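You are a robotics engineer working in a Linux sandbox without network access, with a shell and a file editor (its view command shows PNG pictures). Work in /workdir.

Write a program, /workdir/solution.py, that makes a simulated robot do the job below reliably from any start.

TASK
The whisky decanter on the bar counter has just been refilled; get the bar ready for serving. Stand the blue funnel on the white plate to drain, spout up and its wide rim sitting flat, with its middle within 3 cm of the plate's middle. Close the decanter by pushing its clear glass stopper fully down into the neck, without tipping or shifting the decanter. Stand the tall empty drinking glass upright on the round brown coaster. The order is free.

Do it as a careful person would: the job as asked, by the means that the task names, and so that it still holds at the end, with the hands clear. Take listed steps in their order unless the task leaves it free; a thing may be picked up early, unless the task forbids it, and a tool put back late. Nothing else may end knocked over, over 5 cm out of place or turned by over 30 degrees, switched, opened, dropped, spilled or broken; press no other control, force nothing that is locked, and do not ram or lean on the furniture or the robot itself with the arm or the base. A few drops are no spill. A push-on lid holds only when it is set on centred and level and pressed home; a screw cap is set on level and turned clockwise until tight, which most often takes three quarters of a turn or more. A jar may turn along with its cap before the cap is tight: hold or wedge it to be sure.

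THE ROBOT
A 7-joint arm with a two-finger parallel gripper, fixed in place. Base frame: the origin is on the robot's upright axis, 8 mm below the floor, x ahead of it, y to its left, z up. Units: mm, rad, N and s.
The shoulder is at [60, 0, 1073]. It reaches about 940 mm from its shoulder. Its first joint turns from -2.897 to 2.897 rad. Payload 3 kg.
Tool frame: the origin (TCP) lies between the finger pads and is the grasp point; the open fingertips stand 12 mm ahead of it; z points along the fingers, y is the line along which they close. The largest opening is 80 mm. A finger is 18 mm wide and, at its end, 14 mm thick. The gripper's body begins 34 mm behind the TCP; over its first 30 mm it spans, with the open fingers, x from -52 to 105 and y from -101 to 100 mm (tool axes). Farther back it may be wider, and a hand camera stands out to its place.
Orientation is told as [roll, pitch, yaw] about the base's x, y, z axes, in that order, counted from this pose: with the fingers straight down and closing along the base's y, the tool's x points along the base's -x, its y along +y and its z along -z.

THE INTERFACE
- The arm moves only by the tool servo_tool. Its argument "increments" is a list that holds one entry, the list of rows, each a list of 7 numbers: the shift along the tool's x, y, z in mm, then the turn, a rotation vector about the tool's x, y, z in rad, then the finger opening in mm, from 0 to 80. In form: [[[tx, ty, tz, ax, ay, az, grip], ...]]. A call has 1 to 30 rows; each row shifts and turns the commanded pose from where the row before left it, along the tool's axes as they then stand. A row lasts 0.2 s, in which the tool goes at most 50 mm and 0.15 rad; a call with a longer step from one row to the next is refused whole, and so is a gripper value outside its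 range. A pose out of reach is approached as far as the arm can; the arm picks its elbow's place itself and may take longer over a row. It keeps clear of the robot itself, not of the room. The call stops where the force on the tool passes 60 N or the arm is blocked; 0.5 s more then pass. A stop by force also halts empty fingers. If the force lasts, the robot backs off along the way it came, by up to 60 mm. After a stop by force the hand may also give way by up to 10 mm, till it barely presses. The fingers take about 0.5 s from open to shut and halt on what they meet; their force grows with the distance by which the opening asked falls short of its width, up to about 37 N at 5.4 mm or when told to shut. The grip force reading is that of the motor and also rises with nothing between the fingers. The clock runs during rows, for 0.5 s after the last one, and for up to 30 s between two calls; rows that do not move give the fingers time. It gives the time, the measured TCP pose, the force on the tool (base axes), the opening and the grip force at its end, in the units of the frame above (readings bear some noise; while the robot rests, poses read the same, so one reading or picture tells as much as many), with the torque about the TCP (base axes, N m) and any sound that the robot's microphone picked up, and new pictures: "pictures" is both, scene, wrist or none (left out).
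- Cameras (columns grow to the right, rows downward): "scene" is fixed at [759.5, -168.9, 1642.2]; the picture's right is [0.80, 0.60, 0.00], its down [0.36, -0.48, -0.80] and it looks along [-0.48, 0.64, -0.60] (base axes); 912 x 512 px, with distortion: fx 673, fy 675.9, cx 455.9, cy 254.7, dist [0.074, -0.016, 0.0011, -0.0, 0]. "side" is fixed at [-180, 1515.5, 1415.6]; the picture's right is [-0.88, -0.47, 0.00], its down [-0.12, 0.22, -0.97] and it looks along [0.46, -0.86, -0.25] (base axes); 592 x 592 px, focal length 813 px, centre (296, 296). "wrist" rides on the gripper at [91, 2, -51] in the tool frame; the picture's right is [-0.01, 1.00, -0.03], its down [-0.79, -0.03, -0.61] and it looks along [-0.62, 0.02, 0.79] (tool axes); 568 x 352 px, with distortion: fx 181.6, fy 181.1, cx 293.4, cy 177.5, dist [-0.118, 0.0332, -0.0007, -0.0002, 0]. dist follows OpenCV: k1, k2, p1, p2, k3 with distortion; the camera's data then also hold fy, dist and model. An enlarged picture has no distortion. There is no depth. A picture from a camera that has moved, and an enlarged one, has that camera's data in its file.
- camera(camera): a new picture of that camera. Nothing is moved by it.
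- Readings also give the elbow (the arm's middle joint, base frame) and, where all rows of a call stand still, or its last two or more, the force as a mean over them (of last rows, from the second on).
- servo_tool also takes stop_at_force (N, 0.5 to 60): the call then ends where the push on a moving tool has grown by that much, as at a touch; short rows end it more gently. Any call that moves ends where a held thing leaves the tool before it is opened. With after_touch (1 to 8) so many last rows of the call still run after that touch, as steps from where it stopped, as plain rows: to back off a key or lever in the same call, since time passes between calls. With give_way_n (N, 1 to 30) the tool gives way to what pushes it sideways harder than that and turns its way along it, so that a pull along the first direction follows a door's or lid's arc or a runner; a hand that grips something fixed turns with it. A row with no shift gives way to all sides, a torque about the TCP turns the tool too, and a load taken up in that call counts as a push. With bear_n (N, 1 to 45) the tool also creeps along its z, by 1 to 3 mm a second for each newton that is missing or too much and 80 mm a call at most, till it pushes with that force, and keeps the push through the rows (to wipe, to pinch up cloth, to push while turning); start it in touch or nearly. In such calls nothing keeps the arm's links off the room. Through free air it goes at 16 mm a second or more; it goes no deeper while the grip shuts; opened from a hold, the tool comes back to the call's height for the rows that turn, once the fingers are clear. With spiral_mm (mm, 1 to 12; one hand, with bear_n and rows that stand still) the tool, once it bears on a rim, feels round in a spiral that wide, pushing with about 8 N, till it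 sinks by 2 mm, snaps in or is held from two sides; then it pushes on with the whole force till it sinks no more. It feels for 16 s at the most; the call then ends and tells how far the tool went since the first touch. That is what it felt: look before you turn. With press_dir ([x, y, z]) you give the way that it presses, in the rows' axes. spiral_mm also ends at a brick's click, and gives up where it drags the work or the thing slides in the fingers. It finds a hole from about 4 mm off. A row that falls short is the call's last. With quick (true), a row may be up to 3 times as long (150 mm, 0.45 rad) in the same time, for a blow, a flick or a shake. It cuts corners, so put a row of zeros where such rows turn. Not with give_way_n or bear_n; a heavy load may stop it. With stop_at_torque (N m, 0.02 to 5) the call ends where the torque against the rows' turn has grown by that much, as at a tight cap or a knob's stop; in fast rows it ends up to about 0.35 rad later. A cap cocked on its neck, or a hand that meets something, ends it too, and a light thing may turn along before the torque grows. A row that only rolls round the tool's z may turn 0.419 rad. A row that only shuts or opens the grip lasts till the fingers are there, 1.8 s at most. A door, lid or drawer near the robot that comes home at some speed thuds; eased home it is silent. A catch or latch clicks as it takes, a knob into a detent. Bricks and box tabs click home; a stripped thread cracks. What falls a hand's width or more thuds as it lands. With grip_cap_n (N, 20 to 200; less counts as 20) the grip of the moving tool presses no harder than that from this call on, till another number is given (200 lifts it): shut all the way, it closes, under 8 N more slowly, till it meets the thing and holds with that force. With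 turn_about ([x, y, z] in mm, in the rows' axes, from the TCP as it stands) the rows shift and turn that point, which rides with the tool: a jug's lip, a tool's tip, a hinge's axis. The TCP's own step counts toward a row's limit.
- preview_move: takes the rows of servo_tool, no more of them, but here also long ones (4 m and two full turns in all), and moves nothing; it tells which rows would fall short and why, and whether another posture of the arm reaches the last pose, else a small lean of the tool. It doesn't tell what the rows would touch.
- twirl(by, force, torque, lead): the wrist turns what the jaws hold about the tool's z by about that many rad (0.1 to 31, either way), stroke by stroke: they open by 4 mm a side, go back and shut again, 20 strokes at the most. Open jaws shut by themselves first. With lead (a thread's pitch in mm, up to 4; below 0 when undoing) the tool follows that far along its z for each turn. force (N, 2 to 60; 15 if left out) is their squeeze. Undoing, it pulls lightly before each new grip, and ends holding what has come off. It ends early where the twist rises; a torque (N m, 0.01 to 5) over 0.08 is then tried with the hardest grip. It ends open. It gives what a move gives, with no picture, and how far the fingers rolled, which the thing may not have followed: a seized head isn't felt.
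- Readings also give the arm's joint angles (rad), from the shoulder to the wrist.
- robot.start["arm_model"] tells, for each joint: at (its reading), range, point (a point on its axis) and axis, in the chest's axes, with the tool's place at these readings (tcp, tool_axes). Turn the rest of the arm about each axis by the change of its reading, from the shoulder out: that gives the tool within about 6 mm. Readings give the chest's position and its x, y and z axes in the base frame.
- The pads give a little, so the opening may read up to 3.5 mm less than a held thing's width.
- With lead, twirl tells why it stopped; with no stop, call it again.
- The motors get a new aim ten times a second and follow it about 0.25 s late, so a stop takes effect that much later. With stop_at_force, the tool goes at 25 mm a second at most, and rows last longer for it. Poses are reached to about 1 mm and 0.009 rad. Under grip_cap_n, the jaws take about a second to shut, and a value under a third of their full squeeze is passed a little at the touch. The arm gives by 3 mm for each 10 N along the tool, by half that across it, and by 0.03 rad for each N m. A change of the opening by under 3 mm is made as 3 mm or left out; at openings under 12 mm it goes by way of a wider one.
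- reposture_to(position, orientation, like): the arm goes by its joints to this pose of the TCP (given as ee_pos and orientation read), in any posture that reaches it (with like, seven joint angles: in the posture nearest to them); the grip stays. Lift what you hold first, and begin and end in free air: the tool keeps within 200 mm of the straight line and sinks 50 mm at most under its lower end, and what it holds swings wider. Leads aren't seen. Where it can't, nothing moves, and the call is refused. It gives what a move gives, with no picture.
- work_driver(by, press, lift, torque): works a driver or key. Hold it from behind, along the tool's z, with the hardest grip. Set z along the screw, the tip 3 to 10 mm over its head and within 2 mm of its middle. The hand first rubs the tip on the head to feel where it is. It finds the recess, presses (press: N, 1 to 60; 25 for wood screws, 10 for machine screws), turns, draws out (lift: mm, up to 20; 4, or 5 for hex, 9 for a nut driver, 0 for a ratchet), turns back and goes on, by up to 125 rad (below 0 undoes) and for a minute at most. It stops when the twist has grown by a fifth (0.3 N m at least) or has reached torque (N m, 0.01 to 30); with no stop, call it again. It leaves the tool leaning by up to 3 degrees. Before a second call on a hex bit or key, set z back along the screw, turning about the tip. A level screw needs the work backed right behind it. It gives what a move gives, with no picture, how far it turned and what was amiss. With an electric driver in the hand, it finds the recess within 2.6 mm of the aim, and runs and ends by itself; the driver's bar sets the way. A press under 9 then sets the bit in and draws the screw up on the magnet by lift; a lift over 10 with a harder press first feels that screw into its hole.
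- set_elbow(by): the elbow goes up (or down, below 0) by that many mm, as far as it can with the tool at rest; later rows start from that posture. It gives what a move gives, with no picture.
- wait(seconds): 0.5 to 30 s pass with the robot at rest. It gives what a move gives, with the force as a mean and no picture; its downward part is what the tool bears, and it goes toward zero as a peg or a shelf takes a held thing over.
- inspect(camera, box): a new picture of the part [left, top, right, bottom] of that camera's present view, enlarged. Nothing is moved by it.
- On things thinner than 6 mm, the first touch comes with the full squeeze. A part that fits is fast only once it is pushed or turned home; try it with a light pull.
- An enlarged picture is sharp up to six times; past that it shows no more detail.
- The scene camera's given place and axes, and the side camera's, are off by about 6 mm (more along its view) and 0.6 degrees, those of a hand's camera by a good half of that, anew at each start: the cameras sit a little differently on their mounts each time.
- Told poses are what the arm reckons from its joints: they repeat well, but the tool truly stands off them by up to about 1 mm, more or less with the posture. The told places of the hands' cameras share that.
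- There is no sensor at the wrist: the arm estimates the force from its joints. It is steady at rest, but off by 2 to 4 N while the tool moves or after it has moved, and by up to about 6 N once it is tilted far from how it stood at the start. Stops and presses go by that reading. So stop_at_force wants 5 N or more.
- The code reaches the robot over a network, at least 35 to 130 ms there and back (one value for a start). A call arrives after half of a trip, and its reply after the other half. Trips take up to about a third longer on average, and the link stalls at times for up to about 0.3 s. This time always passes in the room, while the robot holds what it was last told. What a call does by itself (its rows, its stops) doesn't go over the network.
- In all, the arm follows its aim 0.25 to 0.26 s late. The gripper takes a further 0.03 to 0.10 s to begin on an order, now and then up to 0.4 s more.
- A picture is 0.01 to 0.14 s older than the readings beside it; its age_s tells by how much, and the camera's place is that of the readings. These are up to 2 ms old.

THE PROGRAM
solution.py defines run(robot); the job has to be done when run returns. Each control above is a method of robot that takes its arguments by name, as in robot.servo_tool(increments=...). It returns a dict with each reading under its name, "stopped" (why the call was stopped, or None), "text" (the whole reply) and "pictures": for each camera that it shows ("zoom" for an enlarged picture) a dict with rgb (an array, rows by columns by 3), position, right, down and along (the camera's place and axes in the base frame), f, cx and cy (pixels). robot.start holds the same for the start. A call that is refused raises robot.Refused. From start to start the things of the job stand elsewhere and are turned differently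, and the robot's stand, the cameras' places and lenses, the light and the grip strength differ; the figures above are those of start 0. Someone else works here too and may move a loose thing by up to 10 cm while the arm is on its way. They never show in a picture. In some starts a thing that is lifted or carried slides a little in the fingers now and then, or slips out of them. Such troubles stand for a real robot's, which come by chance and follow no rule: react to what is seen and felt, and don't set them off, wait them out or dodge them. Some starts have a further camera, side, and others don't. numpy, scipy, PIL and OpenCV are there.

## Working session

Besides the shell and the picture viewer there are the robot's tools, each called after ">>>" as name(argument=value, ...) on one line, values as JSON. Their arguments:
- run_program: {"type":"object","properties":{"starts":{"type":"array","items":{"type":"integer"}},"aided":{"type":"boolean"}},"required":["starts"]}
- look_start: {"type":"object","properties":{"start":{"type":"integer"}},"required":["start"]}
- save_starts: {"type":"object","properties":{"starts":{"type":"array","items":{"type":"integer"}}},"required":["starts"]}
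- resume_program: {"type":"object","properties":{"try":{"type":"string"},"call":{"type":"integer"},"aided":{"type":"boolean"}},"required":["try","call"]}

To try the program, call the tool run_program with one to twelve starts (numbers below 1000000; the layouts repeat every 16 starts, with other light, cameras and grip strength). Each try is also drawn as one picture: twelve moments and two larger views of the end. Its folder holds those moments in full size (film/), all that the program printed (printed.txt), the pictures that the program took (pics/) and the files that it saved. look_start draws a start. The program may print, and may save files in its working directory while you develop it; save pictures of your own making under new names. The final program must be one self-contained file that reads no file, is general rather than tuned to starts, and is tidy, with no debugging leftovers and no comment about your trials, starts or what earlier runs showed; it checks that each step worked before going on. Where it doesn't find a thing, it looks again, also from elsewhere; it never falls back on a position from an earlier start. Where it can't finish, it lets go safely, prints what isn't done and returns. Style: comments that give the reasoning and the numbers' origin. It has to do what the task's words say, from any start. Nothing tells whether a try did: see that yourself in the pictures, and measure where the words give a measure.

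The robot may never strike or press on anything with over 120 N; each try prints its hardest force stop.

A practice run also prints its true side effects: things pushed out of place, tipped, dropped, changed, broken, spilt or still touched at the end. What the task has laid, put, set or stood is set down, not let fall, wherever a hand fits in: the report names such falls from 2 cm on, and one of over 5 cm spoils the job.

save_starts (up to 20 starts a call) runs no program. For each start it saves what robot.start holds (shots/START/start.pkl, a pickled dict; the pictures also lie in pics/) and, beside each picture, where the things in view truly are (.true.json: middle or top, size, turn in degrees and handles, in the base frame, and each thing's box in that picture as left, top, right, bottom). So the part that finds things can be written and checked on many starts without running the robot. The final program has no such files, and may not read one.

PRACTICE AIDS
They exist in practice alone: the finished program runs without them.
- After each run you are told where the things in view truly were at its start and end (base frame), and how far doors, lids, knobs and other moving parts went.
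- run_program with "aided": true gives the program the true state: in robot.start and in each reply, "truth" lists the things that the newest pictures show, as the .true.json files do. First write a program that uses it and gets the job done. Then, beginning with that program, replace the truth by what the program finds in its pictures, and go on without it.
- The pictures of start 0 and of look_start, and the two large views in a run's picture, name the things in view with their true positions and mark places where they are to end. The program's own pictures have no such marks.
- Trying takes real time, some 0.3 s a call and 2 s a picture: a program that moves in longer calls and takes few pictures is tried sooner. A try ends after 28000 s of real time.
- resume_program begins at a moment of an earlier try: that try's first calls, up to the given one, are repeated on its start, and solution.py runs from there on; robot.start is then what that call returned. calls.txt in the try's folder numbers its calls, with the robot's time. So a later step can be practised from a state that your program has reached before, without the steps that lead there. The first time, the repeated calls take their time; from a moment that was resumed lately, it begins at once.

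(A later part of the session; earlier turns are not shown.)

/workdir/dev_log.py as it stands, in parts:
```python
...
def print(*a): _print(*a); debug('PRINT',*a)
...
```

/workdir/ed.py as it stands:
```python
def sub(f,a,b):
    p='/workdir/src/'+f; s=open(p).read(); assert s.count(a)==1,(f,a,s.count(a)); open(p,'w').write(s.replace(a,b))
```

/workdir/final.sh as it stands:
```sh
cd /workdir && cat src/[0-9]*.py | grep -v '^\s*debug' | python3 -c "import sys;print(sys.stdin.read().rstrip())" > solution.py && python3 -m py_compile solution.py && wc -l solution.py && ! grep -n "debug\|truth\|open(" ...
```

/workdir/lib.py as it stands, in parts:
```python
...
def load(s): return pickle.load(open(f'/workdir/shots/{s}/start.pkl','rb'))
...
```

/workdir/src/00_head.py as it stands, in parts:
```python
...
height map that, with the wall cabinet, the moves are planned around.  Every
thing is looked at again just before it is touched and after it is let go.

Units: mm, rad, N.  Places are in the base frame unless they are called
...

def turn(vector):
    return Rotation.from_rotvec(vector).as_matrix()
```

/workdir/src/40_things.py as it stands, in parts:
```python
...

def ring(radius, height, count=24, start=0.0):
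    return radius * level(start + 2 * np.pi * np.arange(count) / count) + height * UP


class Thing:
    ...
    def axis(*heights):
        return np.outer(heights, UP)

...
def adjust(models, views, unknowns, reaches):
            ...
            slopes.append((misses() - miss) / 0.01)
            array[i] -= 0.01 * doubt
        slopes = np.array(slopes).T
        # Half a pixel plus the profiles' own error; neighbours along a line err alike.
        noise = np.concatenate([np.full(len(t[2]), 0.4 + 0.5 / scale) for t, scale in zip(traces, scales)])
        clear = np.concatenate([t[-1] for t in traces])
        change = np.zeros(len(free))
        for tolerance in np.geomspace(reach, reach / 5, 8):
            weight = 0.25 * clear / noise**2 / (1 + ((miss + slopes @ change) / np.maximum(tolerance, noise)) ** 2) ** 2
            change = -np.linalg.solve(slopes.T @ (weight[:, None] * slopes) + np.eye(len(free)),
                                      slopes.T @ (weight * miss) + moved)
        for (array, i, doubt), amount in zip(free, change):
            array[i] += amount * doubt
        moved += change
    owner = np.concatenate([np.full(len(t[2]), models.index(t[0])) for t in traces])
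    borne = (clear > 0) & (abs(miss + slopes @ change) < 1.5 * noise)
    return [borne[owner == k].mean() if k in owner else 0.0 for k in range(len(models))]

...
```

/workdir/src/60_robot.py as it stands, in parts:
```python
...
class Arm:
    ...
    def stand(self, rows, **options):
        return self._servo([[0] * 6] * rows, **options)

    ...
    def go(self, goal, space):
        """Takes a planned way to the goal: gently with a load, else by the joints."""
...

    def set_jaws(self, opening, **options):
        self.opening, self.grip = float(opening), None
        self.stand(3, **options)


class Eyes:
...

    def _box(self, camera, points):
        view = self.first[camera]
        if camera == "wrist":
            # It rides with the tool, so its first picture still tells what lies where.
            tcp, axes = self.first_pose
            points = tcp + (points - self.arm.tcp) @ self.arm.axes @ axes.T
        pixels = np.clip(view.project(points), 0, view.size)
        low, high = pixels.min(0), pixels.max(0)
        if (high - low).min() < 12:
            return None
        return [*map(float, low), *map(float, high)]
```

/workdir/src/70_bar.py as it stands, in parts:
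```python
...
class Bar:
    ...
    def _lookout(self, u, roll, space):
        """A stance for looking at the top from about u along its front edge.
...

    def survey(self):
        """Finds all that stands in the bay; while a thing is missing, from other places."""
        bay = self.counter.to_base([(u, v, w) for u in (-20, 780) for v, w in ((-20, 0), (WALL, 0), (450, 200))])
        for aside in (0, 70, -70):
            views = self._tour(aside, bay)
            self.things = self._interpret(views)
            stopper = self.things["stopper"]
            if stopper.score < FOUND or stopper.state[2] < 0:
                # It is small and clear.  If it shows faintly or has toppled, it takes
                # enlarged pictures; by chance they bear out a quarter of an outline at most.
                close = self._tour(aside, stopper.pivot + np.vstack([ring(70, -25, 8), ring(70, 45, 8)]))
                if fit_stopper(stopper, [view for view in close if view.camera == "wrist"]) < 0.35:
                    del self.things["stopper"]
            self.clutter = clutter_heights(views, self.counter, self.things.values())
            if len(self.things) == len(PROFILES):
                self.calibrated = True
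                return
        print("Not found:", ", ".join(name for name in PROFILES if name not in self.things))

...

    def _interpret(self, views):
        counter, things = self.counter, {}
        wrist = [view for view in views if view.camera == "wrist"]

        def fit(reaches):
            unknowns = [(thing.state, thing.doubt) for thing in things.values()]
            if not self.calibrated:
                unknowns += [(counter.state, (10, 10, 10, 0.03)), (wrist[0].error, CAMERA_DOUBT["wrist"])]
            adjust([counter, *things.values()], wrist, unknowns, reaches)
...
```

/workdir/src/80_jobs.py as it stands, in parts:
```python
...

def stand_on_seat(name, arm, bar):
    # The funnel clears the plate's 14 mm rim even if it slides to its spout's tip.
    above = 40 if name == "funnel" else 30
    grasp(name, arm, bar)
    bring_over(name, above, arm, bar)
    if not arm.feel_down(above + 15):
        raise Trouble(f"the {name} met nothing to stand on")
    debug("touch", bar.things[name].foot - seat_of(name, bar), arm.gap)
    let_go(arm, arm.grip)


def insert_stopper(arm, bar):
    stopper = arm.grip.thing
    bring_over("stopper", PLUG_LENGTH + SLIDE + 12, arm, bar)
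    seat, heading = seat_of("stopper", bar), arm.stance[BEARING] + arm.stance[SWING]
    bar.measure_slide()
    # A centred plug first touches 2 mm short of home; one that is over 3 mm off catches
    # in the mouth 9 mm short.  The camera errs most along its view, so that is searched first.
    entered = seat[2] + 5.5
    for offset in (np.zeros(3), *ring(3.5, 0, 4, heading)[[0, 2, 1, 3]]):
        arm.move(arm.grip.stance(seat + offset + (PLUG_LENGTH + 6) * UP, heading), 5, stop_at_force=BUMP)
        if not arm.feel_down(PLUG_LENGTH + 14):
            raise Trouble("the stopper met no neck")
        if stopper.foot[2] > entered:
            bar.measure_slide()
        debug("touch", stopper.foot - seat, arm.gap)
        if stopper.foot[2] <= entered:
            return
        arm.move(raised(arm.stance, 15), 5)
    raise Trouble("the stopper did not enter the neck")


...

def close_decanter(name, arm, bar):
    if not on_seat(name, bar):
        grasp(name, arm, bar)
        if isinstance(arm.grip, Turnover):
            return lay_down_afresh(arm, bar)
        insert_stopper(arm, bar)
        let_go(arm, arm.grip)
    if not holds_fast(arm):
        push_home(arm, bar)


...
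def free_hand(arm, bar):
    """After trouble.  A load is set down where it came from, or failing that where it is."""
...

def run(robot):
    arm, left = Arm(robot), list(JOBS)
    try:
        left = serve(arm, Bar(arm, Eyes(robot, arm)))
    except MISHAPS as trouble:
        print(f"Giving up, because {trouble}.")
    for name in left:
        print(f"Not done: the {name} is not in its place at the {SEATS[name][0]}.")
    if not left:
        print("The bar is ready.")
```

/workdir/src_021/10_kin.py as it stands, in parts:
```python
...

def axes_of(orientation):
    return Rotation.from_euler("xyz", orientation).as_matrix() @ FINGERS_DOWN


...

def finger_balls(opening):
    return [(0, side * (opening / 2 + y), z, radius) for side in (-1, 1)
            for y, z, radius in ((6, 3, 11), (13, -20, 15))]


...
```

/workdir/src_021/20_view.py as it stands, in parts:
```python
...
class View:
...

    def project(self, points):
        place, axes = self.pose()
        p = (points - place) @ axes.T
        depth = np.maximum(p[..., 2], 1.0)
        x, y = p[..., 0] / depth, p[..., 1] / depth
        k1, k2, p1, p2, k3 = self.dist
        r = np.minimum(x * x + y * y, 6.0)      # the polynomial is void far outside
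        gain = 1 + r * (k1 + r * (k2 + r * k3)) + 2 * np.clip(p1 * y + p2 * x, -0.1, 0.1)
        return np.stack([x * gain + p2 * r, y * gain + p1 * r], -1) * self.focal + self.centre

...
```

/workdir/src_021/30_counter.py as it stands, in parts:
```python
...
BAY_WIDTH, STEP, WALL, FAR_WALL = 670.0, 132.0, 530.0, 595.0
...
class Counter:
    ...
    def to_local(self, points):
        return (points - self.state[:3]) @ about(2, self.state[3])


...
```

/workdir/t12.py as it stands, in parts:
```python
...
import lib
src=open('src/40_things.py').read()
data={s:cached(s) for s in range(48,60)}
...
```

```bash
cd /workdir && cat > /tmp/e.py <<'EOF'
from ed import sub
def doc(f,head,text,ind=4):
    sub(f,head+'\n',head+'\n'+' '*ind+'"""'+text+'"""\n')
doc('00_head.py','def turn(vector):','The matrix of a rotation vector.')
doc('10_kin.py','def axes_of(orientation):',"The tool's axes, as columns, for a told roll, pitch and yaw.")
doc('10_kin.py','def finger_balls(opening):','Balls over each finger: its 14 by 18 mm end, and its thicker root.')
doc('20_view.py','    def project(self, points):',"Pixels for points, by OpenCV's lens model.",8)
doc('40_things.py','def ring(radius, height, count=24, start=0.0):','Points round a level circle about the z axis.')
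doc('60_robot.py','    def set_jaws(self, opening, **options):','Three still rows cover the half second that the fingers take.',8)
sub('60_robot.py','def set_jaws(self, opening, **options):','def set_jaws(self, opening):')
sub('60_robot.py','self.stand(3, **options)','self.stand(3)')
doc('60_robot.py','    def _box(self, camera, points):',"The part of the camera's present view that holds the points; None if next to none does.",8)
doc('70_bar.py','    def _interpret(self, views):','The things that these views show, by name.  The first time, they also calibrate the cameras.',8)
doc('80_jobs.py','def stand_on_seat(name, arm, bar):','Carries the glass or the funnel over, and lets go only when it feels it stand.')
doc('80_jobs.py','def insert_stopper(arm, bar):',"Lowers the held stopper into the neck; the depth of the touch tells whether it is in.")
doc('80_jobs.py','def close_decanter(name, arm, bar):','Takes the stopper through whichever steps it still needs.')
doc('80_jobs.py','def run(robot):','Does the job, and tells what the last survey showed to be left.')
sub('40_things.py','''            weight = 0.25 * clear / noise**2 / (1 + ((miss + slopes @ change) / np.maximum(tolerance, noise)) ** 2) ** 2
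''','''            stray = (miss + slopes @ change) / np.maximum(tolerance, noise)
            weight = 0.25 * clear / noise**2 / (1 + stray**2) ** 2
''')
sub('00_head.py','''thing is looked at again just before it is touched and after it is let go.
''','''thing is looked at again just before it is touched, is set down by feel, and is
checked in a further survey; what has slipped or been moved is taken up anew.
''')
EOF
python3 -c "exec(open('/tmp/e.py').read())"; sh final.sh; awk 'length>110{print FNR": "$0}' solution.py; sed -n '/^# -* the job/,$p' solution.py
```

```text
1729 solution.py
121:     return stance_at(tcp, heading, -back, 2 * np.pi * np.round((rough_roll + spin) / (2 * np.pi)) - spin, lean)
701:                                    for (model, view, points, normals, found, _), scale in zip(traces, scales)])
761:     leans = np.vstack([ring(lean, 0, 36)[:, :2] for lean in TOPPLED_LEANS] if stopper.state[2] < 0 else [(0, 0)])
913:         for attempt, (line, up, back) in enumerate(product((best[40:121:40], best[::80]), (0, 100), (0, 150))):
1101:     costs = [grip.best_taking(space)[0] + grip.best_placing(foot, space)[0] + cost for grip, foot, cost in offers]
1347:         for count, toward in enumerate((start, middle + side, middle - side, start - 2 * side, start + 2 * side)):
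1366:         tcp = self.counter.to_base(np.stack([u + along, (90 if roll else -30) - back, 0 * back + TALLEST + 45], -1))
1377:         bay = self.counter.to_base([(u, v, w) for u in (-20, 780) for v, w in ((-20, 0), (WALL, 0), (450, 200))])
1426:                     finds.append(search(name, pictures, counter, base.foot, 0.4 * base.radius, SEATS[name][1]))
1448:                 adjust([thing], wrist, [(thing.state, (20, 20, 10, 0, 0.03, 0.2, 0.2))], (20, 14, 10, 5, 3, 2))
1706:             todo = sorted((name for name in left if tries[name] < ATTEMPTS), key=lambda name: tries[name] // 2)
# ---------------------------------------------------------------- the job

BUMP = 11       # N: safely more than the force reading wanders, which is 4 N either way


def seat_of(name, bar):
    """The middle of the place on which the thing's foot is to end."""
    base, height = SEATS[name]
    return bar.things[base].foot + height * bar.things[base].state[4] * UP


def in_sight(name, bar):
    return name in bar.things and SEATS[name][0] in bar.things


def on_seat(name, bar):
    """Within 17 mm the glass is wholly on the coaster.  The funnel's rim and tab
    stay off the slope of the plate only within 6 mm."""
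    if not in_sight(name, bar):
        return False
    middle = bar.things[name].to_base([TAB / 2 if name == "funnel" else 0, 0, 0])
    return apart(middle, seat_of(name, bar)) < (6 if name == "funnel" else 17)


def holds_fast(arm):
    """A push fit snaps as it takes, and pops if it lets go again."""
    return arm.sounds.rfind("snap") > arm.sounds.rfind("pop")


def is_done(name, arm, bar):
    return on_seat(name, bar) and (name != "stopper" or holds_fast(arm))


def check_room(gap, name):
    if gap < -15:       # the clutter's map errs on the large side by about so much
        raise Trouble(f"there is no room for the hand at the {name}")


def hover_over(name, arm, bar):
    """Brings the open hand over the thing and makes sure of its place.  Gives the grip for it."""
    thing = bar.things[name]
    for _ in range(4):
        space = bar.space(thing)
        grip = choose_grip(thing, seat_of(name, bar), space)
        _, gap, heading = grip.best_taking(space)
        check_room(gap, name)
        arm.go(raised(grip.taking(heading), grip.hover), bar.space())
        if bar.look_again(thing) < 10:
            grip.origin, grip.spin = grip.taking(heading), thing.state[3] - heading
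            return grip
    raise Trouble(f"the {name} does not stay put")


def grasp(name, arm, bar):
    """Comes down on the thing, takes hold and checks the width that the fingers feel."""
    thing, grip = bar.things[name], hover_over(name, arm, bar)
    arm.move(raised(grip.origin, grip.hover - 12))
    arm.move(grip.origin, 5, stop_at_force=BUMP)
    arm.set_jaws(grip.width + 7)        # shutting from close by doesn't knock it
    arm.set_jaws(0)
    if abs(arm.gap - grip.width) > 7:
        raise Trouble(f"the fingers shut to {arm.gap:.0f} mm, not on the {name}")
    arm.grip, grip.gap = grip, arm.gap
    thing.state[5:] = 0         # however it leant, it is upright by the time it arrives


def bring_over(name, above, arm, bar):
    """Lifts the held thing, and carries it to so far above its seat."""
    grip, base = arm.grip, bar.things[SEATS[name][0]]

    def goal(heading):
        # The plate's flat well is only just wide enough for the funnel's rim and tab together.
        aside = (name == "funnel") * TAB / 2 * level(grip.spin + heading)
        return grip.stance(seat_of(name, bar) + above * UP - aside, heading)

    arm.move(raised(grip.origin, grip.hover - 17), 6)
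    if grip.slid:
        arm.move(raised(arm.stance, grip.slid), 6)
    for _ in range(4):
        space = bar.space(grip.thing)
        _, gap, heading = grip.best_placing(seat_of(name, bar), space)
        check_room(gap, base.name)
        path = space.route(arm.stance, goal(heading), arm.riders, carrying=True)
        # The glass would hide the coaster, so it halts short for the look.
        way_left = np.linalg.norm(pose_of(path)[0] - pose_of(path[-1])[0], axis=1)
        halt = np.argmax(way_left <= (85 if name == "glass" else 0.1))
        arm.glide(path[:halt + 1], 14)
        if bar.look_again(base) < 10:
            return arm.glide([*path[halt:], goal(heading)], 14)
    raise Trouble(f"the {base.name} does not stay put")


def let_go(arm, grip):
    """Opens the fingers, first only just, and lifts them clear."""
    arm.set_jaws(min(arm.gap + 8, 80))
    arm.set_jaws(80)
    arm.move(raised(arm.stance, grip.hover))


def stand_on_seat(name, arm, bar):
    """Carries the glass or the funnel over, and lets go only when it feels it stand."""
    # The funnel clears the plate's 14 mm rim even if it slides to its spout's tip.
    above = 40 if name == "funnel" else 30
    grasp(name, arm, bar)
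    bring_over(name, above, arm, bar)
    if not arm.feel_down(above + 15):
        raise Trouble(f"the {name} met nothing to stand on")
    let_go(arm, arm.grip)


def insert_stopper(arm, bar):
    """Lowers the held stopper into the neck; the depth of the touch tells whether it is in."""
    stopper = arm.grip.thing
    bring_over("stopper", PLUG_LENGTH + SLIDE + 12, arm, bar)
    seat, heading = seat_of("stopper", bar), arm.stance[BEARING] + arm.stance[SWING]
    bar.measure_slide()
    # A centred plug first touches 2 mm short of home; one that is over 3 mm off catches
    # in the mouth 9 mm short.  The camera errs most along its view, so that is searched first.
    entered = seat[2] + 5.5
    for offset in (np.zeros(3), *ring(3.5, 0, 4, heading)[[0, 2, 1, 3]]):
        arm.move(arm.grip.stance(seat + offset + (PLUG_LENGTH + 6) * UP, heading), 5, stop_at_force=BUMP)
        if not arm.feel_down(PLUG_LENGTH + 14):
            raise Trouble("the stopper met no neck")
        if stopper.foot[2] > entered:
            bar.measure_slide()
        if stopper.foot[2] <= entered:
            return
        arm.move(raised(arm.stance, 15), 5)
    raise Trouble("the stopper did not enter the neck")


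def push_home(arm, bar):
    """Presses on the stopper's head in stages until it snaps in, so no harder than it needs."""
    push = hover_over("stopper", arm, bar)
    arm.set_jaws(0)
    arm.move(raised(push.origin, 12), 5, stop_at_force=BUMP)
    if not arm.feel_down(22):
        raise Trouble("the fingertips met no stopper")
    way = -UP @ arm.axes        # plumb, however the hand leans, or the decanter would tip
    for force in (15, 25, 35, 45):
        arm.stand(8, bear_n=force, press_dir=way.tolist())
        if holds_fast(arm):
            break
    else:
        # A fit takes up to 42 N and the force reading may be 6 N off; 2.5 mm add 8 N.
        arm.creep(-2.5)
    # The arm has given by up to 16 mm.  Taken back slowly, that doesn't spring the fit open.
    arm.creep(20)
    arm.move(raised(push.origin, push.hover))
    arm.set_jaws(80)


def lay_down_afresh(arm, bar):
    """Moves a toppled stopper to where the next attempt has room to right it."""
    grip, space = arm.grip, bar.space(arm.grip.thing)
    foot = space.clearing() - TOPPLED_DROP * UP
    arm.move(raised(grip.origin, 30), 6)
    arm.go(grip.stance(foot + 25 * UP, grip.best_placing(foot, space)[2]), space)
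    if not arm.feel_down(40):
        raise Trouble("the stopper met nothing to lie on")
    let_go(arm, grip)


def close_decanter(name, arm, bar):
    """Takes the stopper through whichever steps it still needs."""
    if not on_seat(name, bar):
        grasp(name, arm, bar)
        if isinstance(arm.grip, Turnover):
            return lay_down_afresh(arm, bar)
        insert_stopper(arm, bar)
        let_go(arm, arm.grip)
    if not holds_fast(arm):
        push_home(arm, bar)


JOBS = {"glass": stand_on_seat, "funnel": stand_on_seat, "stopper": close_decanter}
ATTEMPTS = 6        # for each job


def rise(by, arm, bar):
    """Lifts the hand by so much, or as far as the cabinet leaves room."""
    way = raised(arm.stance, np.linspace(0, by, 13)[:, None])
    gaps = Space(bar.counter, 0 * bar.clutter, []).risk(way, arm.riders)[1]
    arm.move(way[gaps >= min(gaps[0], 12)][-1], 6)


def free_hand(arm, bar):
    """After trouble.  A load is set down where it came from, or failing that where it is."""
    grip = arm.grip
    if grip and not grip.failing:
        with suppress(Trouble):
            rise(25, arm, bar)
            arm.go(raised(grip.origin, 30), bar.space(grip.thing))
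    with suppress(Trouble):
        if arm.grip:
            arm.feel_down(max(grip.thing.state[2], 0) + 15)
            return let_go(arm, grip)
    with suppress(Trouble):
        if arm.gap > 3:         # fingers that are shut on nothing rise first, as they are
            arm.set_jaws(80)
        rise(50, arm, bar)
    arm.set_jaws(80)


def serve(arm, bar):
    """Surveys and works by turns, until a survey shows nothing more to try.
    Gives the jobs that are left."""
    tries, left = dict.fromkeys(JOBS, 0), list(JOBS)
    for _ in range(ATTEMPTS * len(JOBS) + 1):
        try:
            bar.survey()
            left = [name for name in JOBS if not is_done(name, arm, bar)]
            # A job that has failed twice gives way to the others.
            todo = sorted((name for name in left if tries[name] < ATTEMPTS), key=lambda name: tries[name] // 2)
            todo = [name for name in todo if in_sight(name, bar)]
            if not todo:
                break
            for name in todo:
                tries[name] += 1
                JOBS[name](name, arm, bar)
        except MISHAPS as trouble:
            print(f"Looking again, because {trouble}.")
            free_hand(arm, bar)
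    return left


def run(robot):
    """Does the job, and tells what the last survey showed to be left."""
    arm, left = Arm(robot), list(JOBS)
    try:
        left = serve(arm, Bar(arm, Eyes(robot, arm)))
    except MISHAPS as trouble:
        print(f"Giving up, because {trouble}.")
    for name in left:
        print(f"Not done: the {name} is not in its place at the {SEATS[name][0]}.")
    if not left:
        print("The bar is ready.")
```

>>> run_program(starts=[200,201,202,203,204,205,206,207,208,209,210,211])

```text
start 200: the program ran to its end; ended at 233 s after 117 calls; force stops 0; side effects: none; picture: runs/029_start200/film.png
truly, at the start (base frame, mm): funnel middle [246.0, 412.0, 979.0], turned 141.0 degrees; side plate middle [69.0, 667.0, 926.0], turned -48.0 degrees; crystal decanter middle [389.0, 294.0, 1020.0], turned -180.0 degrees; highball glass middle [407.0, 609.0, 989.0], turned 143.0 degrees; coaster middle [393.0, 815.0, 920.0], turned 69.0 degrees; whisky tumbler middle [397.0, 669.0, 1453.0], turned -49.0 degrees; whisky tumbler middle [482.0, 587.0, 1453.0], turned -41.0 degrees; whisky tumbler middle [316.0, 749.0, 1453.0], turned -34.0 degrees; decanter stopper middle [473.0, 458.0, 954.0], turned -44.0 degrees
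truly, at the end (base frame, mm): funnel middle [69.0, 669.0, 985.0], turned -162.0 degrees; side plate middle [69.0, 667.0, 926.0], turned -48.0 degrees; crystal decanter middle [389.0, 294.0, 1020.0], turned -180.0 degrees; highball glass middle [392.0, 815.0, 996.0], turned 149.0 degrees; coaster middle [393.0, 815.0, 920.0], turned 69.0 degrees; decanter stopper middle [389.0, 294.0, 1139.0], turned -22.0 degrees; whisky tumbler middle [482.0, 587.0, 1453.0], turned -41.0 degrees
truly, parts that move: left bar cabinet drawer slides from 0 (shut) to 408 (open) mm: 0 at the start, 0 to 0 on the way, 0 at the end
The bar is ready.

start 201: the program ran to its end; ended at 255 s after 130 calls; force stops 0; side effects: none; picture: runs/029_start201/film.png
truly, at the start (base frame, mm): funnel middle [501.0, 87.0, 971.0], turned -162.0 degrees; side plate middle [457.0, 367.0, 919.0], turned 137.0 degrees; crystal decanter middle [635.0, -28.0, 1012.0], turned -170.0 degrees; highball glass middle [698.0, 228.0, 981.0], turned -176.0 degrees; coaster middle [657.0, 557.0, 912.0], turned 17.0 degrees; whisky tumbler middle [715.0, 273.0, 1446.0], turned -57.0 degrees; whisky tumbler middle [788.0, 181.0, 1446.0], turned -49.0 degrees; decanter stopper middle [761.0, 54.0, 947.0], turned -52.0 degrees
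truly, at the end (base frame, mm): funnel middle [457.0, 368.0, 977.0], turned -130.0 degrees; side plate middle [457.0, 367.0, 919.0], turned 137.0 degrees; crystal decanter middle [635.0, -28.0, 1012.0], turned -170.0 degrees; highball glass middle [657.0, 557.0, 988.0], turned -148.0 degrees; coaster middle [657.0, 557.0, 912.0], turned 17.0 degrees; decanter stopper middle [635.0, -28.0, 1132.0], turned 82.0 degrees; whisky tumbler middle [788.0, 181.0, 1446.0], turned -49.0 degrees
truly, parts that move: left glass cabinet left door turns from 0 (shut) to 92 (open) degrees: 0 at the start, 0 to 0 on the way, 0 at the end; left glass cabinet right door turns from 0 (shut) to 92 (open) degrees: 0 at the start, 0 to 0 on the way, 0 at the end; left bar cabinet drawer slides from 0 (shut) to 408 (open) mm: 0 at the start, 0 to 0 on the way, 0 at the end; middle bar cabinet drawer slides from 0 (shut) to 334 (open) mm: 0 at the start, 0 to 0 on the way, 0 at the end
The bar is ready.

start 202: the program ran to its end; ended at 194 s after 104 calls; force stops 0; side effects: none; picture: runs/029_start202/film.png
truly, at the start (base frame, mm): funnel middle [341.0, 504.0, 969.0], turned -130.0 degrees; side plate middle [106.0, 456.0, 916.0], turned -120.0 degrees; crystal decanter middle [563.0, 410.0, 1010.0], turned -177.0 degrees; highball glass middle [321.0, 678.0, 979.0], turned -12.0 degrees; coaster middle [169.0, 755.0, 910.0], turned -114.0 degrees; whisky tumbler middle [420.0, 667.0, 1443.0], turned -4.0 degrees
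truly, at the end (base frame, mm): funnel middle [106.0, 456.0, 975.0], turned -107.0 degrees; side plate middle [106.0, 456.0, 916.0], turned -120.0 degrees; crystal decanter middle [563.0, 410.0, 1010.0], turned -177.0 degrees; highball glass middle [169.0, 753.0, 986.0], turned 1.0 degrees; coaster middle [169.0, 755.0, 910.0], turned -114.0 degrees; decanter stopper middle [563.0, 410.0, 1129.0], turned 49.0 degrees; wine bottle middle [726.0, 533.0, 1056.0], turned 38.0 degrees; tomatoes can middle [614.0, 607.0, 961.0], turned -36.0 degrees; whisky tumbler middle [420.0, 667.0, 1443.0], turned -4.0 degrees
truly, parts that move: left bar cabinet drawer slides from 0 (shut) to 408 (open) mm: 0 at the start, 0 to 0 on the way, 0 at the end
The bar is ready.

start 203: the program ran to its end; ended at 319 s after 161 calls; force stops 0; side effects: none; picture: runs/029_start203/film.png
truly, at the start (base frame, mm): funnel middle [313.0, 320.0, 978.0], turned -51.0 degrees; side plate middle [152.0, 461.0, 926.0], turned -39.0 degrees; crystal decanter middle [456.0, 143.0, 1019.0], turned -142.0 degrees; highball glass middle [419.0, 535.0, 988.0], turned -77.0 degrees; coaster middle [242.0, 726.0, 919.0], turned 83.0 degrees; whisky tumbler middle [525.0, 469.0, 1453.0], turned -35.0 degrees; decanter stopper middle [528.0, 339.0, 954.0], turned -39.0 degrees
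truly, at the end (base frame, mm): funnel middle [152.0, 461.0, 984.0], turned -21.0 degrees; side plate middle [152.0, 462.0, 926.0], turned -39.0 degrees; crystal decanter middle [455.0, 143.0, 1019.0], turned -142.0 degrees; highball glass middle [242.0, 727.0, 995.0], turned -53.0 degrees; coaster middle [242.0, 726.0, 919.0], turned 83.0 degrees; decanter stopper middle [455.0, 143.0, 1139.0], turned -57.0 degrees; succulent middle [648.0, 310.0, 968.0], turned -158.0 degrees; whisky tumbler middle [525.0, 469.0, 1453.0], turned -35.0 degrees
truly, parts that move: left glass cabinet right door turns from 0 (shut) to 92 (open) degrees: 0 at the start, 0 to 0 on the way, 0 at the end; left bar cabinet drawer slides from 0 (shut) to 408 (open) mm: 0 at the start, 0 to 0 on the way, 0 at the end
Looking again, because the stopper slipped out of the fingers.
The bar is ready.

start 204: the program ran to its end; ended at 227 s after 116 calls; force stops 0; side effects: none; picture: runs/029_start204/film.png
truly, at the start (base frame, mm): funnel middle [514.0, 135.0, 985.0], turned 114.0 degrees; side plate middle [588.0, 384.0, 933.0], turned -146.0 degrees; crystal decanter middle [533.0, -53.0, 1027.0], turned 65.0 degrees; highball glass middle [740.0, 183.0, 996.0], turned 86.0 degrees; coaster middle [864.0, 290.0, 926.0], turned -170.0 degrees; whisky tumbler middle [783.0, 199.0, 1460.0], turned -95.0 degrees; whisky tumbler middle [783.0, 313.0, 1460.0], turned -80.0 degrees; decanter stopper middle [683.0, -2.0, 961.0], turned -90.0 degrees; shot glass middle [894.0, 316.0, 1445.0], turned -103.0 degrees
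truly, at the end (base frame, mm): funnel middle [588.0, 385.0, 992.0], turned 149.0 degrees; side plate middle [588.0, 384.0, 933.0], turned -146.0 degrees; crystal decanter middle [533.0, -53.0, 1027.0], turned 65.0 degrees; highball glass middle [864.0, 289.0, 1003.0], turned 91.0 degrees; coaster middle [864.0, 290.0, 926.0], turned -170.0 degrees; decanter stopper middle [533.0, -53.0, 1146.0], turned -70.0 degrees
truly, parts that move: left bar cabinet drawer slides from 0 (shut) to 408 (open) mm: 0 at the start, 0 to 0 on the way, 0 at the end
The bar is ready.

start 205: the program ran to its end; ended at 212 s after 108 calls; force stops 0; side effects: none; picture: runs/029_start205/film.png
truly, at the start (base frame, mm): funnel middle [245.0, 435.0, 987.0], turned -48.0 degrees; side plate middle [116.0, 594.0, 934.0], turned 38.0 degrees; crystal decanter middle [384.0, 334.0, 1028.0], turned 144.0 degrees; highball glass middle [441.0, 589.0, 997.0], turned -38.0 degrees; coaster middle [173.0, 801.0, 928.0], turned 123.0 degrees; whisky tumbler middle [504.0, 565.0, 1461.0], turned -45.0 degrees; green tea box middle [596.0, 340.0, 984.0], turned -130.0 degrees
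truly, at the end (base frame, mm): funnel middle [116.0, 595.0, 993.0], turned -8.0 degrees; side plate middle [116.0, 594.0, 934.0], turned 38.0 degrees; crystal decanter middle [385.0, 335.0, 1028.0], turned 144.0 degrees; highball glass middle [174.0, 800.0, 1004.0], turned -23.0 degrees; coaster middle [173.0, 801.0, 928.0], turned 123.0 degrees; decanter stopper middle [385.0, 335.0, 1147.0], turned 179.0 degrees; green tea box middle [596.0, 340.0, 984.0], turned -130.0 degrees; whisky tumbler middle [504.0, 565.0, 1461.0], turned -45.0 degrees; wine cork middle [574.0, 502.0, 946.0], turned -48.0 degrees
truly, parts that move: left bar cabinet drawer slides from 0 (shut) to 408 (open) mm: 0 at the start, 0 to 0 on the way, 0 at the end
The bar is ready.

start 206: the program ran to its end; ended at 256 s after 130 calls; force stops 0; side effects: none; picture: runs/029_start206/film.png
truly, at the start (base frame, mm): funnel middle [281.0, 240.0, 972.0], turned -102.0 degrees; side plate middle [99.0, 523.0, 919.0], turned -125.0 degrees; crystal decanter middle [427.0, 134.0, 1013.0], turned 91.0 degrees; highball glass middle [394.0, 496.0, 982.0], turned -25.0 degrees; coaster middle [218.0, 701.0, 913.0], turned 62.0 degrees; decanter stopper middle [474.0, 309.0, 947.0], turned -42.0 degrees
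truly, at the end (base frame, mm): funnel middle [99.0, 525.0, 978.0], turned 36.0 degrees; side plate middle [99.0, 523.0, 919.0], turned -125.0 degrees; crystal decanter middle [427.0, 134.0, 1013.0], turned 91.0 degrees; highball glass middle [218.0, 701.0, 989.0], turned -13.0 degrees; coaster middle [218.0, 701.0, 913.0], turned 62.0 degrees; decanter stopper middle [427.0, 134.0, 1132.0], turned -40.0 degrees; oregano jar middle [585.0, 183.0, 957.0], turned -89.0 degrees
truly, parts that move: left glass cabinet left door turns from 0 (shut) to 92 (open) degrees: 11.7 at the start, 11.7 to 11.7 on the way, 11.7 at the end; left glass cabinet right door turns from 0 (shut) to 92 (open) degrees: 0 at the start, 0 to 0 on the way, 0 at the end; left bar cabinet drawer slides from 0 (shut) to 408 (open) mm: 0 at the start, 0 to 0 on the way, 0 at the end
The bar is ready.

start 207: the program ran to its end; ended at 207 s after 107 calls; force stops 0; side effects: none; picture: runs/029_start207/film.png
truly, at the start (base frame, mm): funnel middle [465.0, 120.0, 975.0], turned 68.0 degrees; side plate middle [508.0, 359.0, 923.0], turned -179.0 degrees; crystal decanter middle [444.0, -81.0, 1016.0], turned -137.0 degrees; highball glass middle [683.0, 162.0, 985.0], turned 125.0 degrees; coaster middle [702.0, 417.0, 916.0], turned -32.0 degrees; whisky tumbler middle [743.0, -27.0, 1450.0], turned -80.0 degrees; whisky tumbler middle [738.0, 87.0, 1450.0], turned -85.0 degrees; whisky tumbler middle [733.0, 205.0, 1450.0], turned -93.0 degrees; decanter stopper middle [641.0, 0.0, 951.0], turned -88.0 degrees
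truly, at the end (base frame, mm): funnel middle [510.0, 360.0, 982.0], turned 119.0 degrees; side plate middle [508.0, 359.0, 923.0], turned -179.0 degrees; crystal decanter middle [445.0, -80.0, 1016.0], turned -137.0 degrees; highball glass middle [702.0, 417.0, 992.0], turned 130.0 degrees; coaster middle [702.0, 417.0, 916.0], turned -32.0 degrees; decanter stopper middle [445.0, -80.0, 1136.0], turned -91.0 degrees; whisky tumbler middle [743.0, -27.0, 1450.0], turned -80.0 degrees; whisky tumbler middle [738.0, 87.0, 1450.0], turned -85.0 degrees
truly, parts that move: left bar cabinet drawer slides from 0 (shut) to 408 (open) mm: 0 at the start, 0 to 0 on the way, 0 at the end
The bar is ready.

start 208: the program ran to its end; ended at 241 s after 118 calls; force stops 0; side effects: none; picture: runs/029_start208/film.png
truly, at the start (base frame, mm): funnel middle [325.0, 342.0, 985.0], turned -136.0 degrees; side plate middle [244.0, 553.0, 932.0], turned 112.0 degrees; crystal decanter middle [447.0, 209.0, 1026.0], turned -73.0 degrees; highball glass middle [479.0, 551.0, 995.0], turned -47.0 degrees; coaster middle [576.0, 670.0, 926.0], turned 151.0 degrees; whisky tumbler middle [491.0, 591.0, 1460.0], turned -55.0 degrees; decanter stopper middle [509.0, 356.0, 960.0], turned -11.0 degrees
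truly, at the end (base frame, mm): funnel middle [243.0, 554.0, 991.0], turned -94.0 degrees; side plate middle [244.0, 553.0, 932.0], turned 112.0 degrees; crystal decanter middle [447.0, 209.0, 1026.0], turned -73.0 degrees; highball glass middle [575.0, 669.0, 1002.0], turned 35.0 degrees; coaster middle [576.0, 670.0, 926.0], turned 151.0 degrees; decanter stopper middle [447.0, 209.0, 1145.0], turned 2.0 degrees
truly, parts that move: left bar cabinet drawer slides from 0 (shut) to 408 (open) mm: 0 at the start, 0 to 0 on the way, 0 at the end
The bar is ready.

start 209: the program ran to its end; ended at 218 s after 115 calls; force stops 0; side effects: none; picture: runs/029_start209/film.png
truly, at the start (base frame, mm): funnel middle [386.0, 506.0, 968.0], turned 76.0 degrees; side plate middle [130.0, 543.0, 915.0], turned -27.0 degrees; crystal decanter middle [541.0, 448.0, 1009.0], turned 42.0 degrees; highball glass middle [272.0, 745.0, 978.0], turned 170.0 degrees; coaster middle [114.0, 755.0, 909.0], turned -28.0 degrees
truly, at the end (base frame, mm): funnel middle [129.0, 543.0, 974.0], turned 106.0 degrees; side plate middle [130.0, 543.0, 915.0], turned -27.0 degrees; crystal decanter middle [542.0, 448.0, 1009.0], turned 42.0 degrees; highball glass middle [114.0, 753.0, 985.0], turned 176.0 degrees; coaster middle [114.0, 755.0, 909.0], turned -28.0 degrees; decanter stopper middle [542.0, 448.0, 1128.0], turned 6.0 degrees
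truly, parts that move: left bar cabinet drawer slides from 0 (shut) to 408 (open) mm: 52.2 at the start, 52.2 to 52.2 on the way, 52.2 at the end
The bar is ready.

start 210: the program ran to its end; ended at 223 s after 113 calls; force stops 0; side effects: none; picture: runs/029_start210/film.png
truly, at the start (base frame, mm): funnel middle [333.0, 453.0, 974.0], turned 65.0 degrees; side plate middle [204.0, 611.0, 922.0], turned -49.0 degrees; crystal decanter middle [443.0, 275.0, 1015.0], turned 89.0 degrees; highball glass middle [468.0, 569.0, 984.0], turned -58.0 degrees; coaster middle [391.0, 689.0, 915.0], turned -94.0 degrees; whisky tumbler middle [651.0, 467.0, 1449.0], turned -41.0 degrees; whisky tumbler middle [575.0, 553.0, 1449.0], turned -46.0 degrees; rooibos box middle [628.0, 336.0, 972.0], turned -166.0 degrees; decanter stopper middle [554.0, 425.0, 950.0], turned -49.0 degrees; whisky tumbler middle [497.0, 642.0, 1449.0], turned -54.0 degrees
truly, at the end (base frame, mm): funnel middle [206.0, 612.0, 980.0], turned 87.0 degrees; side plate middle [205.0, 611.0, 922.0], turned -49.0 degrees; crystal decanter middle [443.0, 275.0, 1015.0], turned 89.0 degrees; highball glass middle [392.0, 691.0, 991.0], turned -50.0 degrees; coaster middle [391.0, 689.0, 915.0], turned -94.0 degrees; decanter stopper middle [443.0, 275.0, 1135.0], turned 29.0 degrees; rooibos box middle [628.0, 336.0, 972.0], turned -166.0 degrees; whisky tumbler middle [651.0, 467.0, 1449.0], turned -41.0 degrees; whisky tumbler middle [575.0, 553.0, 1449.0], turned -46.0 degrees; wine cork middle [641.0, 487.0, 934.0], turned -49.0 degrees
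truly, parts that move: left bar cabinet drawer slides from 0 (shut) to 408 (open) mm: 0 at the start, 0 to 0 on the way, 0 at the end
The bar is ready.

start 211: the program ran to its end; ended at 234 s after 117 calls; force stops 0; side effects: none; picture: runs/029_start211/film.png
truly, at the start (base frame, mm): funnel middle [410.0, 299.0, 976.0], turned -24.0 degrees; side plate middle [237.0, 559.0, 923.0], turned 32.0 degrees; crystal decanter middle [498.0, 171.0, 1017.0], turned -140.0 degrees; highball glass middle [487.0, 546.0, 986.0], turned 135.0 degrees; coaster middle [344.0, 742.0, 917.0], turned -161.0 degrees
truly, at the end (base frame, mm): funnel middle [237.0, 561.0, 982.0], turned 38.0 degrees; side plate middle [237.0, 559.0, 923.0], turned 32.0 degrees; crystal decanter middle [498.0, 172.0, 1017.0], turned -140.0 degrees; highball glass middle [343.0, 741.0, 993.0], turned 152.0 degrees; coaster middle [344.0, 742.0, 917.0], turned -161.0 degrees; decanter stopper middle [498.0, 172.0, 1136.0], turned -60.0 degrees; kitchen roll middle [755.0, 130.0, 1028.0], turned -45.0 degrees
truly, parts that move: left bar cabinet drawer slides from 0 (shut) to 408 (open) mm: 0 at the start, 0 to 0 on the way, 0 at the end
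The bar is ready.
```

View /workdir/runs/029_start203/film.png

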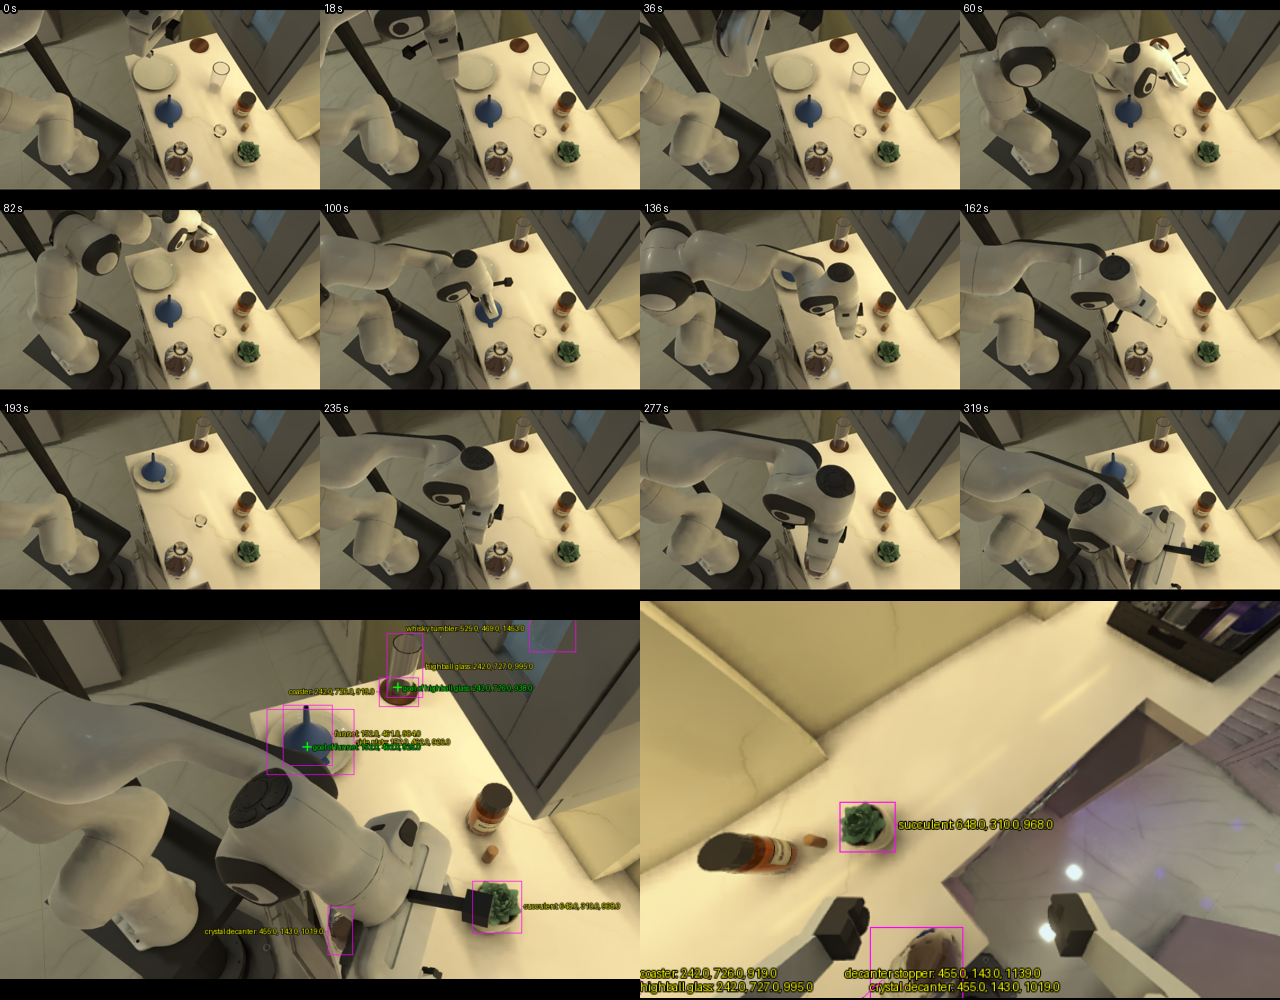

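```bash
cd /workdir && cp solution.py final_029.py; for s in 200 201 206 202; do awk '{printf "%s", substr($4,1,1)}' runs/029_start$s/calls.txt; echo; done; ls runs/029_start201/pics | tail -14
```

```text
rrcrcririririiirrirrrririrrissssssissssssrrrissssssssrissssssrrrisssssssssisissssssrisssssssssssririrririiirrirrrriri
rrcrcrriiirriririrririrrrrirrrisssssssissssssrrrissssssssissssssrrissssssssrssrisrisrsssssrriiiissrsssssssrsririrririiirrirrrrriri
rrcrcriiirissrrrririrririrrrrrssrirrisssssssisrsssssrrrisssssssssissssssrrrisssssssssisissssssrririrrrrsririiirissrrrrrriri
rrcrcriiiriririrrirrirrrrirrrissssssissssssrrisssssssissssssrrisssssssssisisssssssririrririiirirrrrrirri
144_zoom.json
144_zoom.png
146_zoom.json
146_zoom.png
147_zoom.json
147_zoom.png
148_zoom.json
148_zoom.png
151_zoom.json
151_zoom.png
158_zoom.json
158_zoom.png
160_zoom.json
160_zoom.png
```

```bash
cd /workdir && cat > /tmp/e.py <<'EOF'
from ed import sub
sub('70_bar.py','''    def survey(self):''','''    def stand_back(self):
        """Leaves the hand high before the front edge, well away from the tall decanter."""
        space, decanter = self.space(), self.things.get("decanter")
        on_left = decanter and self.counter.to_local(decanter.foot)[0] < BAY_WIDTH / 2
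        self.arm.go(self._lookout(600 if on_left else 200, 0, space), space)

    def survey(self):''')
sub('80_jobs.py','''            free_hand(arm, bar)
    return left''','''            free_hand(arm, bar)
    with suppress(Trouble):
        bar.stand_back()
    return left''')
EOF
python3 -c "exec(open('/tmp/e.py').read())" && sh build.sh
```

```text
1791 solution.py
```

>>> run_program(starts=[201,206], aided=true)

```text
start 201: the program ran to its end; ended at 261 s after 130 calls; force stops 0; side effects: none; picture: runs/030_start201/film.png
truly, at the start (base frame, mm): funnel middle [501.0, 87.0, 971.0], turned -162.0 degrees; side plate middle [457.0, 367.0, 919.0], turned 137.0 degrees; crystal decanter middle [635.0, -28.0, 1012.0], turned -170.0 degrees; highball glass middle [698.0, 228.0, 981.0], turned -176.0 degrees; coaster middle [657.0, 557.0, 912.0], turned 17.0 degrees; whisky tumbler middle [715.0, 273.0, 1446.0], turned -57.0 degrees; whisky tumbler middle [788.0, 181.0, 1446.0], turned -49.0 degrees; decanter stopper middle [761.0, 54.0, 947.0], turned -52.0 degrees
truly, at the end (base frame, mm): funnel middle [457.0, 368.0, 977.0], turned -130.0 degrees; side plate middle [457.0, 367.0, 919.0], turned 137.0 degrees; crystal decanter middle [636.0, -27.0, 1012.0], turned -170.0 degrees; highball glass middle [657.0, 556.0, 988.0], turned -148.0 degrees; coaster middle [657.0, 557.0, 912.0], turned 17.0 degrees; decanter stopper middle [636.0, -27.0, 1132.0], turned 88.0 degrees; whisky tumbler middle [715.0, 273.0, 1446.0], turned -57.0 degrees
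truly, parts that move: left bar cabinet drawer slides from 0 (shut) to 408 (open) mm: 0 at the start, 0 to 0 on the way, 0 at the end
The bar is ready.

start 206: the program ran to its end; ended at 263 s after 131 calls; force stops 0; side effects: none; picture: runs/030_start206/film.png
truly, at the start (base frame, mm): funnel middle [281.0, 240.0, 972.0], turned -102.0 degrees; side plate middle [99.0, 523.0, 919.0], turned -125.0 degrees; crystal decanter middle [427.0, 134.0, 1013.0], turned 91.0 degrees; highball glass middle [394.0, 496.0, 982.0], turned -25.0 degrees; coaster middle [218.0, 701.0, 913.0], turned 62.0 degrees; decanter stopper middle [474.0, 309.0, 947.0], turned -42.0 degrees
truly, at the end (base frame, mm): funnel middle [98.0, 525.0, 978.0], turned 34.0 degrees; side plate middle [99.0, 523.0, 919.0], turned -125.0 degrees; crystal decanter middle [427.0, 134.0, 1013.0], turned 91.0 degrees; highball glass middle [215.0, 702.0, 989.0], turned -13.0 degrees; coaster middle [218.0, 701.0, 913.0], turned 62.0 degrees; decanter stopper middle [427.0, 134.0, 1132.0], turned -53.0 degrees
truly, parts that move: left glass cabinet left door turns from 0 (shut) to 92 (open) degrees: 11.7 at the start, 11.7 to 11.7 on the way, 11.7 at the end; left glass cabinet right door turns from 0 (shut) to 92 (open) degrees: 0 at the start, 0 to 0 on the way, 0 at the end; left bar cabinet drawer slides from 0 (shut) to 408 (open) mm: 0 at the start, 0 to 0 on the way, 0 at the end
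The bar is ready.
```

```bash
cd /workdir && sed -n '/head stopper/,/\] coaster/p' runs/030_start201/debug.txt | cut -c1-120; grep -h REFUSED runs/030*/debug.txt | cut -c1-170; python3 - <<'EOF'
import pickle,numpy as np
np.set_printoptions(precision=2,suppress=True,linewidth=200)
L=pickle.load(open('runs/030_start201/log.pkl','rb'))
for i in range(68,104):
    n,kw,r=L[i]
    if n=='reposture_to': print(i,'from',np.array(L[i-1][2].get('joint angles',0)),'\n   like',np.array(kw['like']),'\n   got ',np.array(r['joint angles']),r['t'],r['ee_pos'])
EOF
```

```text
[64] head stopper 0.55 0 -2.34 -1.60 Grip -1.60
[67] close stopper 0.49 [0.  0.5 0. ]
[71] gap 47.90 [-0.7  1.1 -0.3]
[72] head stopper 0.55 0 24.94 0.96
[82] close decanter 0.56 [5.  7.5 0. ]
[85] wide decanter 0.98 [-1.9 -2.1  0. ]
[87] close stopper 0.50 [ 0.8 -0.6  0. ]
[89]   ! stopped in row 21: the force on the tool changed b | heard: None
[90]   ! stopped in row 4: the force on the tool changed by | heard: None
[90] touch [0.1 0.7 0.6] 47.90
[93] head stopper 0.40 0 33.80 1.20 Push -1.60
[95] close stopper 0.52 [0.5 0.  0. ]
[98]   ! stopped in row 10: the force on the tool changed b | heard: None
[99]   ! stopped in row 4: the force on the tool changed by | heard: None
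[99] tips [-0.3  0.1  3.5]
[100] press 15 [ 634.   -32.4 1185.5] [-0.3  1.2 16.1] 0.00 
[101] press 25 [ 634.   -32.6 1185.3] [-1.5  0.4 24.4] 0.00 
[102]   ! None | heard: snap
[102] press 35 [ 633.4  -32.9 1184.2] [-4.4 -0.2 34.9] 0.00 snap
[127] coaster [ 61. 474.   0.] 0.87
[31] REFUSED reposture_to it found no way there; nothing moved [ 1.6 -0.9 -0.   2.4  0.   1.  -3.1]
[102] REFUSED reposture_to it found no way there; nothing moved [ 1.5 -0.9 -0.   2.2  0.1  1.6  0.8]
[112] REFUSED reposture_to it found no way there; nothing moved [ 1.7 -0.9 -0.1  2.2  0.1  1.4 -3. ]
[113] REFUSED reposture_to it found no way there; nothing moved [ 1.7 -0.9 -0.1  2.2  0.1  1.4 -3. ]
75 from [ 0.27  0.52  0.17  1.68 -0.62  0.5   0.86] 
   like [ 0.64  0.52 -0.24  1.7  -0.26  0.44  0.65] 
   got  [ 0.63  0.53 -0.24  1.7  -0.26  0.45  0.65] 154.6 [755.9, 303.6, 1004.5]
79 from [ 0.59 -0.5  -0.57  2.48  0.07  0.63 -0.66] 
   like [ 0.23 -0.43 -0.24  2.47  0.36  0.67 -0.87] 
   got  [ 0.23 -0.43 -0.23  2.47  0.35  0.67 -0.86] 170.5 [552.5, 20.1, 1143.6]
81 from [ 0.3  -0.13 -0.46  2.    0.5   1.03 -1.29] 
   like [-0.05 -0.11 -0.12  2.    0.55  1.04 -1.31] 
   got  [ 0.06 -0.12 -0.23  2.    0.53  1.04 -1.31] 176.9 [634.9, -29.7, 1188.8]
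94 from [ 0.06 -0.12 -0.22  1.97  0.53  1.07 -1.28] 
   like [-0.1  -0.04 -0.07  1.82  0.4   1.28 -1.43] 
   got  [ 0.06 -0.04 -0.23  1.82  0.39  1.28 -1.42] 194.3 [634.2, -32.2, 1205.4]
```

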